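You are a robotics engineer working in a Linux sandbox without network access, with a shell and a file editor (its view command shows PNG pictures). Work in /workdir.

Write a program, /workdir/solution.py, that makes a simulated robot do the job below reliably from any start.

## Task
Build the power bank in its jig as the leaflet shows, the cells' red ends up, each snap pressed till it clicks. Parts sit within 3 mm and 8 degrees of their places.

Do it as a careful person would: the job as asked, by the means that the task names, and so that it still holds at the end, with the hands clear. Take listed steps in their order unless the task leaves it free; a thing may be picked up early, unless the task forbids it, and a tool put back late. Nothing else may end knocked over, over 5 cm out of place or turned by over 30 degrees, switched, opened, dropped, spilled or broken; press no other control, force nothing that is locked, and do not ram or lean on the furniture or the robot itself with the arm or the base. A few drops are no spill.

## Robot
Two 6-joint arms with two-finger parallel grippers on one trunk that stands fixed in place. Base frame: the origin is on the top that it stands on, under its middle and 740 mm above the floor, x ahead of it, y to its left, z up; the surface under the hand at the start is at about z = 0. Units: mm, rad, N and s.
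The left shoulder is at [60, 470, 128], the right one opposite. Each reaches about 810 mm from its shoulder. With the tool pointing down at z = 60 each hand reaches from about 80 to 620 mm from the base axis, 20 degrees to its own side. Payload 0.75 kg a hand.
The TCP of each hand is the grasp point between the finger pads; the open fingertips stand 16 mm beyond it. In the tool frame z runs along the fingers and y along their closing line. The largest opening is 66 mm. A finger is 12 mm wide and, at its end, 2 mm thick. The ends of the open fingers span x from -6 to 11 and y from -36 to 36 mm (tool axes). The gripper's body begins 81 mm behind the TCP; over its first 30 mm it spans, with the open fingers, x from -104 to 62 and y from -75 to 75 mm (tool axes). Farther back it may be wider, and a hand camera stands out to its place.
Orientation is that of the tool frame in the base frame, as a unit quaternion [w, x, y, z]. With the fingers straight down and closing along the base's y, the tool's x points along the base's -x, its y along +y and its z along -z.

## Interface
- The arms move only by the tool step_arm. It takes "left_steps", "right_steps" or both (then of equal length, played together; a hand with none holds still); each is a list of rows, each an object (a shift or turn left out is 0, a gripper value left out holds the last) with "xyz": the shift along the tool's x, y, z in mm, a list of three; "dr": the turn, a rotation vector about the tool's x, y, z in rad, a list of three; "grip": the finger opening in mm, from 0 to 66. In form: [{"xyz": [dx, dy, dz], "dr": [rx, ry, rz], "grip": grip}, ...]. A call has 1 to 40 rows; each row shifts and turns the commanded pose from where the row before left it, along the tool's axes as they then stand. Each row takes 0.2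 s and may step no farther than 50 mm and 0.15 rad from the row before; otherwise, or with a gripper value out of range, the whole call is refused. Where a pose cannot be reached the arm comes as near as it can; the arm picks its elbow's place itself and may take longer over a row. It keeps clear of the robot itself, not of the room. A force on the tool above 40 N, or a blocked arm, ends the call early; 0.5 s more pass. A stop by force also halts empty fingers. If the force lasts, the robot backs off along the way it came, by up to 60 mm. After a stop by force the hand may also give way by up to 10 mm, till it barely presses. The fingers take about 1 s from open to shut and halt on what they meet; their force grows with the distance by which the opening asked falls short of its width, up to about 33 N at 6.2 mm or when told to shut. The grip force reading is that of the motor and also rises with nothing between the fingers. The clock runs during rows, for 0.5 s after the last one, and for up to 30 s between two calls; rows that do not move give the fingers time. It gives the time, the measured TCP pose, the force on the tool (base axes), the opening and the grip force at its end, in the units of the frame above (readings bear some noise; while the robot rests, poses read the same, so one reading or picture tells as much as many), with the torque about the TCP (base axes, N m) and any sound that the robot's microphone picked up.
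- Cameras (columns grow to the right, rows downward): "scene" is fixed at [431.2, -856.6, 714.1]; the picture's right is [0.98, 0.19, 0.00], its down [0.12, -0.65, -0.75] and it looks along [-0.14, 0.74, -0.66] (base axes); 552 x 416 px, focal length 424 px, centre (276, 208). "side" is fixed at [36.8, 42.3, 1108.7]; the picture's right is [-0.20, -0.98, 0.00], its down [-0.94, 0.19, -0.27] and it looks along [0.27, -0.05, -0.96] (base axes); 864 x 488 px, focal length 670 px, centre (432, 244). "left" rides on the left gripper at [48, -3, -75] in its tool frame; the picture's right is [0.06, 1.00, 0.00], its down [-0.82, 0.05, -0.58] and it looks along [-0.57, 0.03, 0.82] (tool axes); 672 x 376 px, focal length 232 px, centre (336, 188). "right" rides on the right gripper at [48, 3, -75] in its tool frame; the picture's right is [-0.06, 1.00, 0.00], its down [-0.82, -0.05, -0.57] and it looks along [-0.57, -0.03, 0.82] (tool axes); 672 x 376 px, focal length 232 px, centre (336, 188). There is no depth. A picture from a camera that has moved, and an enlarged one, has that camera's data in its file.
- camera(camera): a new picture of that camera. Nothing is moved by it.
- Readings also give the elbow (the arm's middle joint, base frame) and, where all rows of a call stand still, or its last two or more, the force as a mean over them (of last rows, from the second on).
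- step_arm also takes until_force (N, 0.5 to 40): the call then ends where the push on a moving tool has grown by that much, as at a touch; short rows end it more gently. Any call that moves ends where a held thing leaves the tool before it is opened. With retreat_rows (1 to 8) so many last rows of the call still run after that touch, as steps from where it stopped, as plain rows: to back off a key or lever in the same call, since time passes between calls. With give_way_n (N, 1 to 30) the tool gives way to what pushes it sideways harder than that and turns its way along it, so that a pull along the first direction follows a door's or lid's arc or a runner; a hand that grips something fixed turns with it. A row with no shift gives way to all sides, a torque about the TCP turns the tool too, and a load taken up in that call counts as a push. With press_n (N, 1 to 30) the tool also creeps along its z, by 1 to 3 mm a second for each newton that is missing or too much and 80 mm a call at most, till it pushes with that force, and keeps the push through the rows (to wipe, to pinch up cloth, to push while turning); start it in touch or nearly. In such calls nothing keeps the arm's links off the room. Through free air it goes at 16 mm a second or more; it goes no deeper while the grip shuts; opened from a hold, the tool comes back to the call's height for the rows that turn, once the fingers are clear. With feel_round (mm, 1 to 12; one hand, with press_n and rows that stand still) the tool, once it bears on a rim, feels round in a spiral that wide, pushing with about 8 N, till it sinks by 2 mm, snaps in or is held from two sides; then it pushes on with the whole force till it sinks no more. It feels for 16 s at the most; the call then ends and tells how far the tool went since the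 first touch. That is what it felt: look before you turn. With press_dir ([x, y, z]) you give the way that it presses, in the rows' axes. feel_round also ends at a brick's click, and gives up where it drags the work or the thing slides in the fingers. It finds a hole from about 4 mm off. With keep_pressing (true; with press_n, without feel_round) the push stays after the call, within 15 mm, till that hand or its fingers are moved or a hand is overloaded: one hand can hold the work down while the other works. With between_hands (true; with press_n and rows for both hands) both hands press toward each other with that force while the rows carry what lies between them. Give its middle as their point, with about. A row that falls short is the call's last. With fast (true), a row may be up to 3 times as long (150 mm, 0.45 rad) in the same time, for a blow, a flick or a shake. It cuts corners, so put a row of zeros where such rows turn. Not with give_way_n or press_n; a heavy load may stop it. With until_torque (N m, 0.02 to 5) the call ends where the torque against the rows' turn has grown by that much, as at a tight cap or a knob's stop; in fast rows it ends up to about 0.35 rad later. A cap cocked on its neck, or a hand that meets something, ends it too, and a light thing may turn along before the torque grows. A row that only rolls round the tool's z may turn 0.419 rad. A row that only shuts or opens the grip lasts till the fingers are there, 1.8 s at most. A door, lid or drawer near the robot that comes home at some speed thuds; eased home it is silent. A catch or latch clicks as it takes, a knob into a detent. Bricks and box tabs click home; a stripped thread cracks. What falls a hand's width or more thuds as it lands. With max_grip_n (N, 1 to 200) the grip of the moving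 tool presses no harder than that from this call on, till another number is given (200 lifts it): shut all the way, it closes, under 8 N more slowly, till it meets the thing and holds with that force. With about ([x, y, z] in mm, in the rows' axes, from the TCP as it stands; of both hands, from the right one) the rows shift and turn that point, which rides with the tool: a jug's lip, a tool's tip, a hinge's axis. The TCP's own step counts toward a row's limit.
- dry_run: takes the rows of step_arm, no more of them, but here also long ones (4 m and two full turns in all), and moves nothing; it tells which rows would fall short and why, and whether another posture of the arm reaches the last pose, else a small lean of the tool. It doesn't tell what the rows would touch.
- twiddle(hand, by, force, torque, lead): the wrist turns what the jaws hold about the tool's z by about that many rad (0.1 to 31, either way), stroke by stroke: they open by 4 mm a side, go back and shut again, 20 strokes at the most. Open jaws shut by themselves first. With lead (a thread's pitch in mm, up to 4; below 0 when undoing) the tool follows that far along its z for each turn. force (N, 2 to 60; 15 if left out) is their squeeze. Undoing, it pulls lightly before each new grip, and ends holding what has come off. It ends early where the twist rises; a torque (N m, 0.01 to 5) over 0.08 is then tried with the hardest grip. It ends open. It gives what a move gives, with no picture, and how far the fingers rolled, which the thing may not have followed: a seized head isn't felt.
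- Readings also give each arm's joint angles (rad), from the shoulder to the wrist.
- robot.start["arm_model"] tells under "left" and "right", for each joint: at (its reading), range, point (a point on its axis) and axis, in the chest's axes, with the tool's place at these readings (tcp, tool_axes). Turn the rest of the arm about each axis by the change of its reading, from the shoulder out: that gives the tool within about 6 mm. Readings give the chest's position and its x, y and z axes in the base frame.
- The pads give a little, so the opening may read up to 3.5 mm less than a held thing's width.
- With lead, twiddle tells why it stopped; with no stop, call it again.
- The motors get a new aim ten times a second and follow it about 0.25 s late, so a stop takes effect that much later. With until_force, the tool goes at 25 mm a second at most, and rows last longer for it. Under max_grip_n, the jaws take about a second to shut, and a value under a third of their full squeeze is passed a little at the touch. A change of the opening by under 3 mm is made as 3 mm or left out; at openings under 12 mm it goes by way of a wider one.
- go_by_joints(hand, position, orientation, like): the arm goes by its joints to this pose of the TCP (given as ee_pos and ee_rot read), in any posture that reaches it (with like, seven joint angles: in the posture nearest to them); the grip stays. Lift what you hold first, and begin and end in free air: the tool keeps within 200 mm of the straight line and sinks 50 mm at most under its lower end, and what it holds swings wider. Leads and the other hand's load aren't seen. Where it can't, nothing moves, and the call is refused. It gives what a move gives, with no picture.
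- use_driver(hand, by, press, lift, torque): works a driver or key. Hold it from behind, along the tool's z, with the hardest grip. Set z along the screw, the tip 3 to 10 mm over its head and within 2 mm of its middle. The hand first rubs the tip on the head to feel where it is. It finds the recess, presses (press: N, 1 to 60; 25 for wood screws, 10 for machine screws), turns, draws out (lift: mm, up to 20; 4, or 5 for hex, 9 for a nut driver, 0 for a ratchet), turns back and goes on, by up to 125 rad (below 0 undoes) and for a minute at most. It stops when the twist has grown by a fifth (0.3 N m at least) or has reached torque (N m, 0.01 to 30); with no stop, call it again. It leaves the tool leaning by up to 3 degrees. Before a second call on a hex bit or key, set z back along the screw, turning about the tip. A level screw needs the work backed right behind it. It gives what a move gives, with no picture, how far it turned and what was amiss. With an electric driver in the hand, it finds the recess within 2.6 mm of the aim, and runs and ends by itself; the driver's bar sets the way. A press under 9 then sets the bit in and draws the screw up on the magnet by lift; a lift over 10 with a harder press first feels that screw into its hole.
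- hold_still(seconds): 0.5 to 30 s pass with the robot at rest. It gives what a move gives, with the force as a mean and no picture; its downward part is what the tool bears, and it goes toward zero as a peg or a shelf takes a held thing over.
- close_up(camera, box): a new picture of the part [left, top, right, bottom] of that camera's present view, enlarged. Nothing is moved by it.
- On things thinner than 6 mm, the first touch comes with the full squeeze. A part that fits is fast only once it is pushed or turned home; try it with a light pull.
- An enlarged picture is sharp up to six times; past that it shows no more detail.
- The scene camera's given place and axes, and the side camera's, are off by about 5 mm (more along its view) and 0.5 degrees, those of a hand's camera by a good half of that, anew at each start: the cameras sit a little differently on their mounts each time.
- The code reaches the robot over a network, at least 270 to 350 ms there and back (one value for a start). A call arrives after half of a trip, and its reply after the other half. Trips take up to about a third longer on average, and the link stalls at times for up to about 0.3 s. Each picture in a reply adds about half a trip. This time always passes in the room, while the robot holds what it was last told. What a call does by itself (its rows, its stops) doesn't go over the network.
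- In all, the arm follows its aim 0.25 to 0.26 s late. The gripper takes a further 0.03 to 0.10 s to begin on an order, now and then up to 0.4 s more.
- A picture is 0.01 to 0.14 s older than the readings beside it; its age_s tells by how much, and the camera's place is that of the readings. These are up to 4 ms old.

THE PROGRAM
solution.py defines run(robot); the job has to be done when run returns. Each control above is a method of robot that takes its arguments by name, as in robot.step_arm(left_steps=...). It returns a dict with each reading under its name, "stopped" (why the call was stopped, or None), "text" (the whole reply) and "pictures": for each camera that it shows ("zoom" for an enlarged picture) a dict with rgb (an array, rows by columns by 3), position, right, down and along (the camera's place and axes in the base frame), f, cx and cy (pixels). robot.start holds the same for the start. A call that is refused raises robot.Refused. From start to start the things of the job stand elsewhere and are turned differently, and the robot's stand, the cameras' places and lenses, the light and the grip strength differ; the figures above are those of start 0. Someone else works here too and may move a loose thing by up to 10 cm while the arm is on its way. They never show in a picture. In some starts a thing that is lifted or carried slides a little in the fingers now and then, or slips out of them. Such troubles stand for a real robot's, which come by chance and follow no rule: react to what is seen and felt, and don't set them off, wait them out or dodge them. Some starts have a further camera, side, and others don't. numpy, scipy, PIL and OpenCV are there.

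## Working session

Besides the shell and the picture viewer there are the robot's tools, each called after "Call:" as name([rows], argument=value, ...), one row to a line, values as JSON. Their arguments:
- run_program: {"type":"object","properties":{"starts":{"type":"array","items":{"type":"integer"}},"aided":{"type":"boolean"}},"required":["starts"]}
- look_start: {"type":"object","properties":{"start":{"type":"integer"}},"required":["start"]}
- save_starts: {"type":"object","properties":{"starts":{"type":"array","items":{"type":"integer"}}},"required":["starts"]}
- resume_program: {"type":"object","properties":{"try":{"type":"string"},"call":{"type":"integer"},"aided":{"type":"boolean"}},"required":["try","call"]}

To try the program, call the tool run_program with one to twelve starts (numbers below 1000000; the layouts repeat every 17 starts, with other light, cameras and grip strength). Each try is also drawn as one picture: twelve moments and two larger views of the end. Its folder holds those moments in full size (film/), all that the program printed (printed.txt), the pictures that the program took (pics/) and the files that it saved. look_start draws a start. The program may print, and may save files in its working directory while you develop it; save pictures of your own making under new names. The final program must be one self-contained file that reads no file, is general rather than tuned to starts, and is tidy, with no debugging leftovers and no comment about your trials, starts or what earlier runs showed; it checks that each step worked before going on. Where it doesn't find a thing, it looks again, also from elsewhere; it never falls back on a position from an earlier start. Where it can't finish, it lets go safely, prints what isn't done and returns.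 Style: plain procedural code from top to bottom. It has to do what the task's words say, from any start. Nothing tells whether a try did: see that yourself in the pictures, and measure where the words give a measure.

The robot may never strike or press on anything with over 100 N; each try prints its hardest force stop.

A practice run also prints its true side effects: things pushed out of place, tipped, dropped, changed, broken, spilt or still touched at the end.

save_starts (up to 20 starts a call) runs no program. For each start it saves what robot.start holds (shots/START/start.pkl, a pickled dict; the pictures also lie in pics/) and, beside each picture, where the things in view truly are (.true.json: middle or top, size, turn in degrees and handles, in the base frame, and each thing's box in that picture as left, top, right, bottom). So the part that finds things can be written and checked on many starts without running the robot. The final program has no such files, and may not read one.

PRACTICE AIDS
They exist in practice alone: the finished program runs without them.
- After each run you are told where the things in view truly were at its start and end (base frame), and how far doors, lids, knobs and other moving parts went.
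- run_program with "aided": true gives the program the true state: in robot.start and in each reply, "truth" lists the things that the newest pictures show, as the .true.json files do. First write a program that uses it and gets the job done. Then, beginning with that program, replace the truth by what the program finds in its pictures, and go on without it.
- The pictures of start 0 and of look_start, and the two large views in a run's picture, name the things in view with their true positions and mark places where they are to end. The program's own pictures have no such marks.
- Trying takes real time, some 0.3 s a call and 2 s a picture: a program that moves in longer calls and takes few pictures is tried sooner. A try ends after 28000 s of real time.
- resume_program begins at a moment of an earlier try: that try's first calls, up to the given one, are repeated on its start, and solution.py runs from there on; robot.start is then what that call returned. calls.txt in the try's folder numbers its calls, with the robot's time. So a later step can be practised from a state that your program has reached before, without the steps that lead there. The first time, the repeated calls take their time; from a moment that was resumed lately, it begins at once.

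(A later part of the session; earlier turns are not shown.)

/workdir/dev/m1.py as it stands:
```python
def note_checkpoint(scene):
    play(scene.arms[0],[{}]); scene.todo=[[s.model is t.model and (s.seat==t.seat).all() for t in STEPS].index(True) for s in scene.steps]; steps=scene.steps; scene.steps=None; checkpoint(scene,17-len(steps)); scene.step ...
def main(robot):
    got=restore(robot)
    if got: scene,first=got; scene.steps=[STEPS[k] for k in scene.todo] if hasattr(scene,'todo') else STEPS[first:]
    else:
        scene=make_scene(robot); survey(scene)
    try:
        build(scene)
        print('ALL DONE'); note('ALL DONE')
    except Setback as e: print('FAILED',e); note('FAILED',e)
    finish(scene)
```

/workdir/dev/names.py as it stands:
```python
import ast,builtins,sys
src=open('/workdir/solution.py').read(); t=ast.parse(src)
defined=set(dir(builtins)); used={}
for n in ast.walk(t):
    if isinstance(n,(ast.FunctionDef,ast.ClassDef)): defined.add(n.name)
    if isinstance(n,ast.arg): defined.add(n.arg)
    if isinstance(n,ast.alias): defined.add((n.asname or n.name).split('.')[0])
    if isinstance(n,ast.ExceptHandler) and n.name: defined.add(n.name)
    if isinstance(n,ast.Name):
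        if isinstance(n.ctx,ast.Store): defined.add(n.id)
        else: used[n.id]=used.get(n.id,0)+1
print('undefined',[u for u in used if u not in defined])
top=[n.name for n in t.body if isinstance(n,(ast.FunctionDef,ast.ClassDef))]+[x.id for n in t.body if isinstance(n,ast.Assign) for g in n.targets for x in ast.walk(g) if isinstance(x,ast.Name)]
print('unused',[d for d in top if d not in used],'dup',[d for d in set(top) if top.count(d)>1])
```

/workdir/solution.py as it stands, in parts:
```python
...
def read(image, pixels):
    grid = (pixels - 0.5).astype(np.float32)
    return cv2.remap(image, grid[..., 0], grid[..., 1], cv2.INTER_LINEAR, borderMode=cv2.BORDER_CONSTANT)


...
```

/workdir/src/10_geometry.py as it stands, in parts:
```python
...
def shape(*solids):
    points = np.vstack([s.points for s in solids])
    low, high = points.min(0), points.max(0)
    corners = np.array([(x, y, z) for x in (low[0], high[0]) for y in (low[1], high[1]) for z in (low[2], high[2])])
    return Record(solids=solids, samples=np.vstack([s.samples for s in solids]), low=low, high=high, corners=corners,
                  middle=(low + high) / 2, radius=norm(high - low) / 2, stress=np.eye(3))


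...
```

View /workdir/view/a.png

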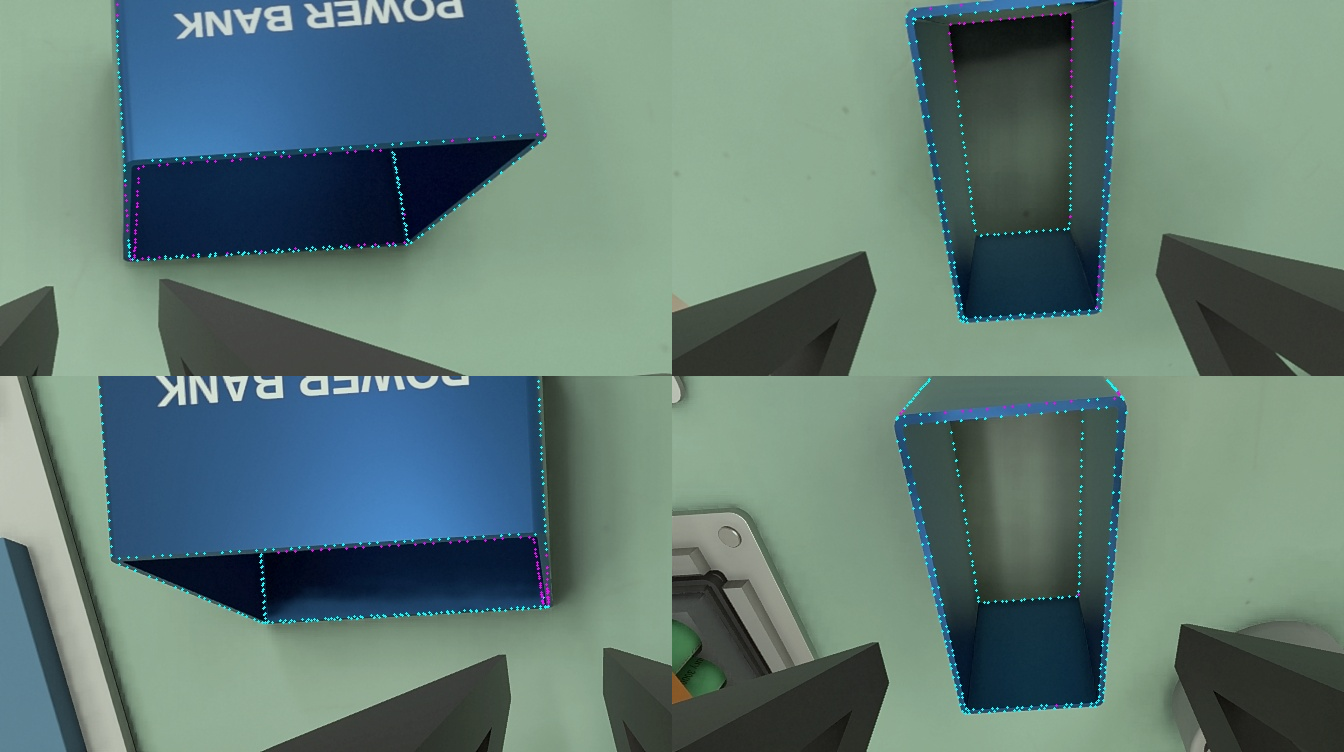

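View /workdir/runs/027_start88/film.png

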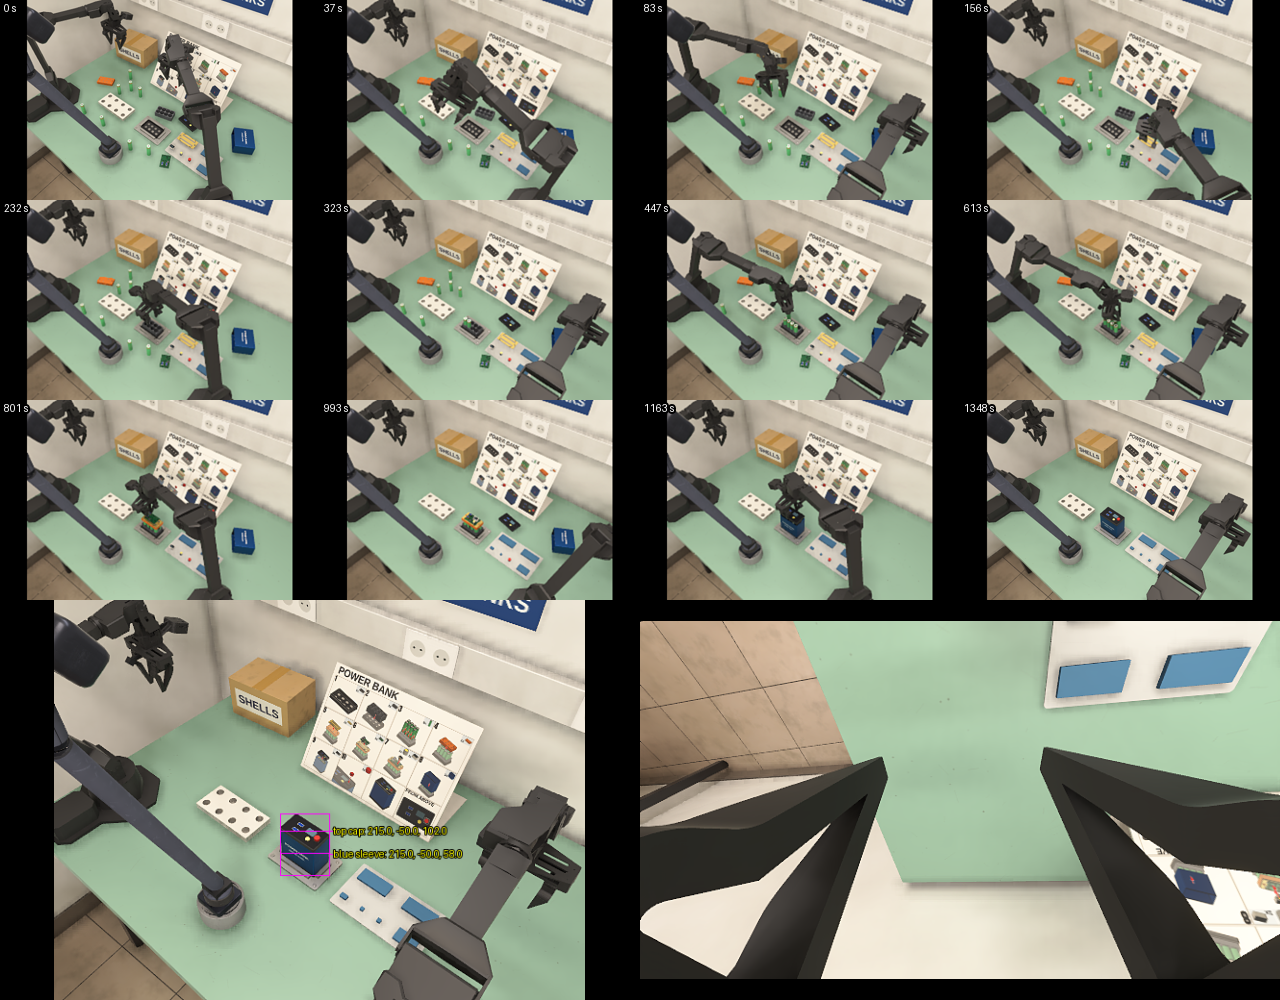

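```bash
cd /workdir && python3 - <<'E'
import cv2,glob,numpy as np
ims=[]
for s in (88,82,85,81):
    im=cv2.imread(sorted(glob.glob('runs/027_start%d/film/*'%s))[-1]); h,w=im.shape[:2]
    b=((im[...,0].astype(int)-im[...,2]>25)&(im[...,1]<70)); b[:int(h*.48)]=0; b[int(h*.75):]=0; b[:,:int(w*.35)]=0; b[:,int(w*.65):]=0; y,x=np.median(np.argwhere(b),0)
    ims.append(cv2.resize(cv2.getRectSubPix(im,(w//6,w//6),(x,y-5)),(330,330),interpolation=cv2.INTER_CUBIC))
print(im.shape); cv2.imwrite('view/a.png',(255*(np.hstack(ims)/255)**.6).astype(np.uint8))
E
```

```text
(400, 640, 3)
```

View /workdir/view/a.png

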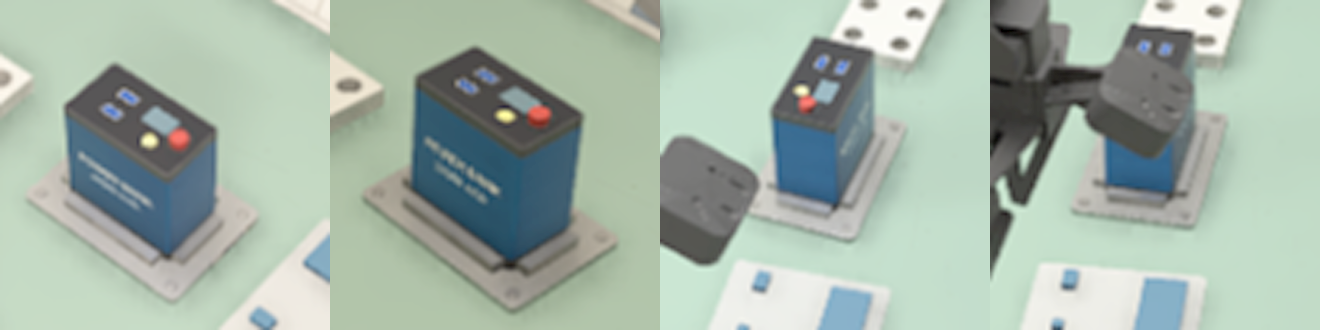

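```bash
cd /workdir && ls && wc -l src/*.py dev/dev.py dev/m1.py && python3 dev/names.py && cat build.py
```

```text
build.py
cache
ck
dev
mont.py
notes.txt
pics
runs
shots
solution.py
src
start0
view
   225 src/10_geometry.py
    89 src/20_shapes.py
   172 src/30_vision.py
   306 src/40_arm.py
    44 src/50_eyes.py
    68 src/52_calibrate.py
   255 src/55_find.py
   170 src/58_survey.py
   103 src/60_space.py
   200 src/65_plan.py
   308 src/70_handle.py
   192 src/80_job.py
    56 dev/dev.py
    12 dev/m1.py
  2200 total
undefined []
unused ['run', 'run'] dup ['TRAY', 'run', '_rec', '_m']
import sys,glob
parts=[open(f).read() for f in sorted(glob.glob('/workdir/src/*.py'))]
if len(sys.argv)>1: parts+=[open('/workdir/dev/'+n+'.py').read() for n in sys.argv[1:]]
open('/workdir/solution.py','w').write('\n'.join(p.rstrip('\n')+'\n' for p in parts))
```

```bash
cd /workdir && cat src/80_job.py && cat dev/m1.py && cat dev/dev.py
```

```text
# ---------------------------------------------------------------- the job

def step_of(model, base, place, gates, rise, spot, drops=(0,), snaps=False):
    """A part, the part that it goes onto, its place on the jig, and the spot on it where a fingertip may press.

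    Heights over that place: gates, where it meets the rest; rise, where it is clear; drops, where it may be let go.
    """
    return Record(model=model, base=base, seat=flat(*place), gates=gates, rise=rise, spot=spot, drops=drops, snaps=snaps)


STEPS = [step_of(LOWER, JIG, (0, 0, 10), (11,), 40, (0, 0, 26)),
         *[step_of(CELL, LOWER, (x, y, 10), (26,), 80, (0, 0, 65), (0, 4, 8, 11, 14, 17, 20)) for x, y in SOCKETS],
         step_of(UPPER, CELL, (0, 0, 63), (12,), 40, (0, 0, 15)),
         step_of(PLATE, UPPER, (0, 0, 78), (7,), 35, (0, 0, 3), (0, 1, 2, 3, 4)),
         step_of(CIRCUIT, PLATE, (0, 0, 81.2), (2,), 30, (5, 1, 2.2), snaps=True),
         step_of(EMITTER, CIRCUIT, (19, -12, 83.5), (2,), 30, (0, 0, 11), (0, 1), snaps=True),
         step_of(DISPLAY, CIRCUIT, (13, 7, 83.5), (2,), 30, (0, 0, 11), (0, 1), snaps=True),
         step_of(SLEEVE, JIG, (0, 0, 16), (68, 5.5), 100, (0, 0, 84), snaps=True),
         step_of(CAP, SLEEVE, (0, 0, 94.5), (5.5,), 35, (0, 0, 13.5), (0, 1, 2, 3), snaps=True),
         step_of(KNOB, CAP, (36, 0, 108.3), (2,), 30, (0, 0, 7), (0, 1), snaps=True)]
MOST_TRIES = 16


def make_scene(robot):
    arms = [make_arm(robot, name) for name in ("left", "right")]
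    jig = thing(JIG, np.eye(4))
    fixtures = [jig, thing(MAST, np.eye(4))] + [thing(ARM_BASE, frame(arm.points[1] * [1, 1, 0])) for arm in arms]
    return Record(arms=arms, jig=jig, fixtures=fixtures, loose=[], built=[], steps=list(STEPS), sights=[], table=None,
                  busy=None, shunned=[], phantoms=[])


def holder_of(scene):
    return next((arm for arm in scene.arms if arm.held is not None), None)


def next_move(scene, step, items, leeway):
    """The stances for the next move of a step's part: where to take it (None if it is held) and where to put it."""
    model, holder, things = step.model, holder_of(scene), obstacles(scene)
    options = [(arm, GRASPS[model]) for arm in scene.arms]
    on_work = [item for item in items if lies_on_work(scene, item)]
    fixed = [item for item in things if item not in on_work]
    target = make_site(equivalents(model, scene.jig.pose @ step.seat), fixed, step.rise, step.drops, (2.5,),
                       (-1.0 if holder else 0.3) - leeway / 2, exact=True)
    if holder:
        holder.hold.pose = inverse(holder.in_hand)
        options, sources = [(holder, [holder.hold])] + options, [make_site([holder.held.pose], [])]
    else:
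        sources = [make_site(equivalents(model, item.pose), things, gaps=(9, 4.5, 2.5), least=1.2 - leeway, item=item)
                   for item in on_work or items]
    cost, *move = best_route(options, sources, [], target, scene.shunned)
    if cost > 2 * MOVE_COST + 8:
        cost, *move = best_route(options, sources, stopovers(scene, model, things), target, scene.shunned)
    if cost == math.inf:
        raise Unseen("there is no way to move the " + model.name)
    note("plan", model.name, move[1].arm.name, cost, "seat" if move[1].site is target else move[1].pose[:3, 3], [round(math.acos(-(m.pose @ m.hold.pose)[2, 2]) / DEG) for m in move if m], move[1].drop, round(time.process_time()))
    return move


def lies_on_work(scene, item):
    return (abs(apply(inverse(scene.jig.pose), middle_of(item))[:2]) < (60, 40)).all()


def advance(scene, steps, stuck, leeway):
    """Makes one move toward the end of one of the steps, which are all for the same kind of part."""
    model = steps[0].model
    if holder_of(scene) is None:
        items = [item for item in scene.loose if item.shape is model]
        if not items:
            raise Setback("the %s is not to be found" % model.name)
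        scene.busy = items[0]
        for step, item in itertools.product([] if stuck else steps, items):
            beside, above, angle = offset_from(item, scene.jig.pose @ step.seat)
            for view in look_over(scene, middle_of(item), 170, (0,)) if beside < 6 and abs(above) < 7 and angle < 10 else []:
                scene.busy = item
                return secure(scene, view.arm, step, item, scene.jig.pose)
        plan = next_move(scene, steps[0], items, leeway)[0]
        scene.busy = plan.site.item
        scene.shunned.append(plan.hold)
        take(scene, plan)
    if holder_of(scene) is not None:
        plan = next_move(scene, steps[0], [], leeway)[1]
        if plan.site.exact:
            put_in(scene, plan, steps[0])
        else:
            set_down(scene, plan)
            scene.shunned.pop()


def clear_hands(scene):
    """Takes the empty hands up into free air and opens them."""
    for arm in scene.arms:
        if arm.held is None and abs(arm.joints - arm.rest).max() > 0.2:
            if headroom(arm, arm.joints, obstacles(scene)) < 10:
                let_go(arm)
            follow(arm, ascent(arm, arm.joints, obstacles(scene)))
            set_grip(arm, 66)


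def recover(scene, steps, setback, in_hand):
    """After a setback: looks anew for a part that is not held. A held one is tried again, then taken afresh, then put back."""
    step, item, holder = steps[0], scene.busy, holder_of(scene)
    if holder and in_hand < 4:
        holder.hold.weak |= in_hand > 1
        return follow(holder, ascent(holder, holder.joints, obstacles(scene)))
    if holder:
        put_back(scene, holder)
    guesses = [scene.jig.pose @ other.seat for other in steps]
    place = scene.jig.pose[:3, 3]
    if item in scene.loose:
        scene.loose.remove(item)
        place, guesses = middle_of(item), [item.pose] + guesses
        scene.phantoms += [item] * isinstance(setback, Unseen)
    else:
        scene.phantoms.clear()
    clear_hands(scene)
    top = max(corners_of(other)[:, 2].max() for other in scene.built + [scene.jig])
    search(scene, step.model, place, sorted({round(step.seat[2, 3] + step.gates[0]), round(top)}), guesses)


def do_step(scene):
    """Works on the next step until it is done, or one that comes in any order with it."""
    steps = [step for step in scene.steps if step.model is scene.steps[0].model]
    count, setback, failures, in_hand = len(scene.steps), None, 0, 0
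    scene.shunned.clear()
    for arm in scene.arms:
        arm.snaps = 0
    for _ in range(MOST_TRIES):
        try:
            if setback:
                stuck, earlier, setback = isinstance(setback, Stuck), setback, None
                recover(scene, steps, earlier, in_hand)
            else:
                stuck = False
            advance(scene, steps, stuck, min(failures / 2, 2))
        except Setback as error:
            note("SETBACK", error)
            setback, failures, in_hand = error, failures + 1, in_hand + 1 if holder_of(scene) else 0
        if len(scene.steps) < count:
            return
    raise setback or Setback("the %s does not get to its seat" % steps[0].model.name)


def recount(scene):
    """Looks the pack over; a cell that is not in it after all is a step to be done again."""
    views = look_over(scene, apply(scene.jig.pose, 75 * Z), 200, (-20, 20))
    for cell in [item for item in scene.built if item.shape is CELL and views]:
        note("recount", examine(views, cell, obstacles(scene), 5, [0]).score)
        if examine(views, cell, obstacles(scene), 5, [0]).score < 0.3:
            scene.built.remove(cell)
            scene.steps.insert(0, cell.step)


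def build(scene):
    recounts = 0
    while scene.steps:
        note_checkpoint(scene)
        model = scene.steps[0].model
        do_step(scene)
        if model is CELL and scene.steps[0].model is not CELL and recounts < 3:
            recount(scene)
            recounts += 1


def finish(scene):
    """Leaves nothing in the hands, and takes them clear of the work."""
    for attempt in range(4):
        try:
            if holder_of(scene) and attempt < 2:
                put_back(scene, holder_of(scene))
            elif holder_of(scene):
                lay_down(holder_of(scene))
        except Setback as setback:
            print("While putting a part back:", setback)
    for arm in scene.arms * 2:
        try:
            clear_hands(scene)
            if abs(arm.joints - arm.rest).max() > 0.2:
                travel(scene, arm, arm.rest)
        except Setback as setback:
            print("While drawing back:", setback)


def run(robot):
    scene = make_scene(robot)
    try:
        survey(scene)
        build(scene)
        print("The power bank is built.")
    except Setback as setback:
        print("Stopped, because %s. Not put in: %s." % (setback, ", ".join(step.model.name for step in scene.steps)))
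    finish(scene)
def note_checkpoint(scene):
    play(scene.arms[0],[{}]); scene.todo=[[s.model is t.model and (s.seat==t.seat).all() for t in STEPS].index(True) for s in scene.steps]; steps=scene.steps; scene.steps=None; checkpoint(scene,17-len(steps)); scene.steps=steps
def main(robot):
    got=restore(robot)
    if got: scene,first=got; scene.steps=[STEPS[k] for k in scene.todo] if hasattr(scene,'todo') else STEPS[first:]
    else:
        scene=make_scene(robot); survey(scene)
    try:
        build(scene)
        print('ALL DONE'); note('ALL DONE')
    except Setback as e: print('FAILED',e); note('FAILED',e)
    finish(scene)
# ---- dev harness
import sys,pickle,time,os,traceback,io; sys.path.insert(0,'/workdir/dev')
import base
np.set_printoptions(precision=1,suppress=True,linewidth=200)
DEV=Record(robot=None,out=open('notes.txt','w'),k=0,first=0)
def _fmt(a):
    if isinstance(a,(float,np.floating)): return '%.2f'%a
    if isinstance(a,np.ndarray) and a.shape==(6,): a=np.r_[a[:3],a[3:]/DEG]
    return str(a)
def note(*a,view=None,items=()):
    tag=''
    if view is not None:
        DEV.k+=1; tag=' #%d'%DEV.k; os.makedirs('v',exist_ok=True)
        v=Record(**{**vars(view),'rgb':view.rgb.astype(np.float32),'slopes':{}}); im=(255*(v.rgb/255)**.75).astype(np.uint8)
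        for it in items:
            e=expected_edges(v,it,[o for o in items if o is not it],most=500)
            if e is None: continue
            sp=max(2.5,.6/pixel_size(v,it)); off,cl=match_edges(v,e,it.pose,sp)
            for u,o,c in zip(project(v,apply(it.pose,e.points)),off,cl):
                cv2.circle(im,(int((u[0]-.5)*8),int((u[1]-.5)*8)),8,(0,255,255) if c>.2 and abs(o)<.6*sp else (255,0,255),-1,8,3)
        cv2.imwrite('v/%d.jpg'%DEV.k,im[...,::-1])
        pickle.dump(dict(jpg=cv2.imencode('.png',view.rgb)[1],pose=view.pose,f=view.f,centre=view.centre,tool=view.tool,opening=view.opening,items=[(getattr(i.shape,'name',None),i.pose) for i in items]),open('v/%d.pkl'%DEV.k,'wb'))
    print('%d'%(len(DEV.robot.log)-1+DEV.first),*[_fmt(x) for x in a],end=tag+'\n',file=DEV.out,flush=True)
_SHARED={n:v for n,v in list(globals().items()) if isinstance(v,Record) and hasattr(v,'solids')}
class _P(pickle.Pickler):
    def persistent_id(s,o):
        if o is DEV.robot: return ('robot',)
        if isinstance(o,Record):
            for n,v in _SHARED.items():
                if v is o: return ('shape',n)
    def reducer_override(s,o):
        return (_rec,(),vars(o)) if type(o) is Record else NotImplemented
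def _rec(): return Record()
import types; _m=types.ModuleType('devrec'); _m._rec=_rec; _rec.__module__='devrec'; sys.modules['devrec']=_m
class _U(pickle.Unpickler):
    def persistent_load(s,p): return DEV.robot if p[0]=='robot' else _SHARED[p[1]]
def checkpoint(scene,k):
    key='%.1f_%.1f_%.1f'%(*scene.arms[0].reply['left_ee_pos'][:1],*scene.arms[0].reply['right_ee_pos'][:2])
    last=[r for n,kw,r in DEV.robot.log if 'left_ee_pos' in r][-1]; n=len(DEV.robot.log)-1+DEV.first
    os.makedirs('/workdir/ck',exist_ok=True)
    _P(open('/workdir/ck/%s.pkl'%_key(last),'wb')).dump((scene,k,n)); note('=== checkpoint step',k,'call',n,'t',last['t'],'cpu',round(time.process_time()))
def _key(r): return '_'.join('%.2f'%x for x in r['left_joint angles'][:2]+r['right_joint angles'][:2]+[r['chest axes'][0][1]*0])+'_%d'%r['t']
def restore(robot):
    f='/workdir/ck/%s.pkl'%_key(robot.start)
    if robot.start['t']>1:
        if not os.path.exists(f):
            import glob; c=glob.glob(f.rsplit('_',1)[0]+'_*.pkl'); f=min(c,key=lambda g:abs(int(g.rsplit('_',1)[1][:-4])-robot.start['t']))
        scene,k,DEV.first=_U(open(f,'rb')).load()
        for o,d in [(scene,dict(shunned=[],busy=None,phantoms=[]))]+[(a,dict(hold=None,width=0.,span=66.,snaps=0,bite=0.)) for a in scene.arms]:
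            for n,v in d.items(): vars(o).setdefault(n,v)
        return scene,k
def run(robot):
    DEV.robot=robot=base.Log(robot); t0=time.time()
    try: main(robot)
    except Exception: traceback.print_exc(file=DEV.out); print(traceback.format_exc()[-300:])
    finally: robot.save(); DEV.out.flush(); print('wall',round(time.time()-t0),'cpu',round(time.process_time()))
```

```bash
cd /workdir && python3 build.py dev m1 && python3 -c "import ast;ast.parse(open('solution.py').read())" && grep -n "note(\|note_checkpoint\|time\." src/*.py | cut -c1-200
```

```text
src/40_arm.py:301:        note("  press", force, drift, arm.reply[arm.name + "_force"], arm.reply.get("heard"), str(arm.reply["stopped"])[:20])
src/55_find.py:211:    note("lettering", lead)
src/58_survey.py:56:    note("calibrated", arm.name, good, len(views), arm.errors / DEG * np.r_[[1] * 6, [DEG] * 3, 1, 1])
src/58_survey.py:94:    note("pad", model.name, [item.score for item in found])
src/58_survey.py:123:    note("found", [(i.shape.name[:5], round(float(i.score), 2)) for i in scene.loose + scene.fixtures[4:]])
src/58_survey.py:136:            note("gone", item.shape.name, middle_of(item))
src/58_survey.py:144:        note("candidate", model.name, item.score, middle_of(item), round(tilt_of(item.pose) / DEG), view=views[0] if item.score > 0.27 else None, items=[item])
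src/58_survey.py:150:                note("closer", model.name, best.score, middle_of(best), round(tilt_of(best.pose) / DEG), view=close[0], items=[best])
src/70_handle.py:16:    note("sight", item.shape.name, result.score, result.quality, difference(result.pose, item.pose), view=view, items=[thing(item.shape, result.pose)])
src/70_handle.py:30:    note("flips", np.array(evidence))
src/70_handle.py:63:    note("held", item.shape.name, best.quality, best.support, difference(inverse(view.tool) @ best.pose, arm.in_hand), bite_of(arm), view=view, items=[thing(item.shape, best.pose)]
src/70_handle.py:93:            note("lies otherwise", difference(item.pose, planned))
src/70_handle.py:101:    note("gripped", arm.opening, hold.width, miss_of(arm, tool, TIP), arm.reply[arm.name + "_gripper_force"])
src/70_handle.py:134:    note("set down", miss_of(arm, tool_for(arm, plan.pose), foot), arm.reply[arm.name + "_force"])
src/70_handle.py:170:    note("base", result.quality, result.support, difference(pose, jig), difference(result.pose, pose), view=views[-1], items=[thing(base, result.pose)])
src/70_handle.py:186:        note("over", miss_of(arm, aim, foot), arm.reply[arm.name + "_force"])
src/70_handle.py:188:        note("sunk", miss_of(arm, aim, foot), arm.reply[arm.name + "_force"], arm.reply.get("heard"))
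src/70_handle.py:193:            note("sunk more", miss_of(arm, aim, foot), arm.reply[arm.name + "_force"], arm.reply.get("heard"))
src/70_handle.py:210:    note("seated", result.quality, difference(inverse(jig) @ result.pose, seat), view=view, items=[thing(item.shape, result.pose)])
src/70_handle.py:245:    note("touch", miss_of(arm, tool, tip), arm.reply[arm.name + "_force"])
src/70_handle.py:300:    note("down", miss_of(arm, tool_for(arm, jig @ seat), arm.in_hand[:3, 3]), arm.reply[arm.name + "_force"])
src/70_handle.py:305:    note("pressed", miss_of(arm, tool_for(arm, jig @ seat), arm.in_hand[:3, 3]), arm.snaps)
src/80_job.py:56:    note("plan", model.name, move[1].arm.name, cost, "seat" if move[1].site is target else move[1].pose[:3, 3], [round(math.acos(-(m.pose @ m.hold.pose)[2, 2]) / DEG) for m in move if
src/80_job.py:137:            note("SETBACK", error)
src/80_job.py:148:        note("recount", examine(views, cell, obstacles(scene), 5, [0]).score)
src/80_job.py:157:        note_checkpoint(scene)
```

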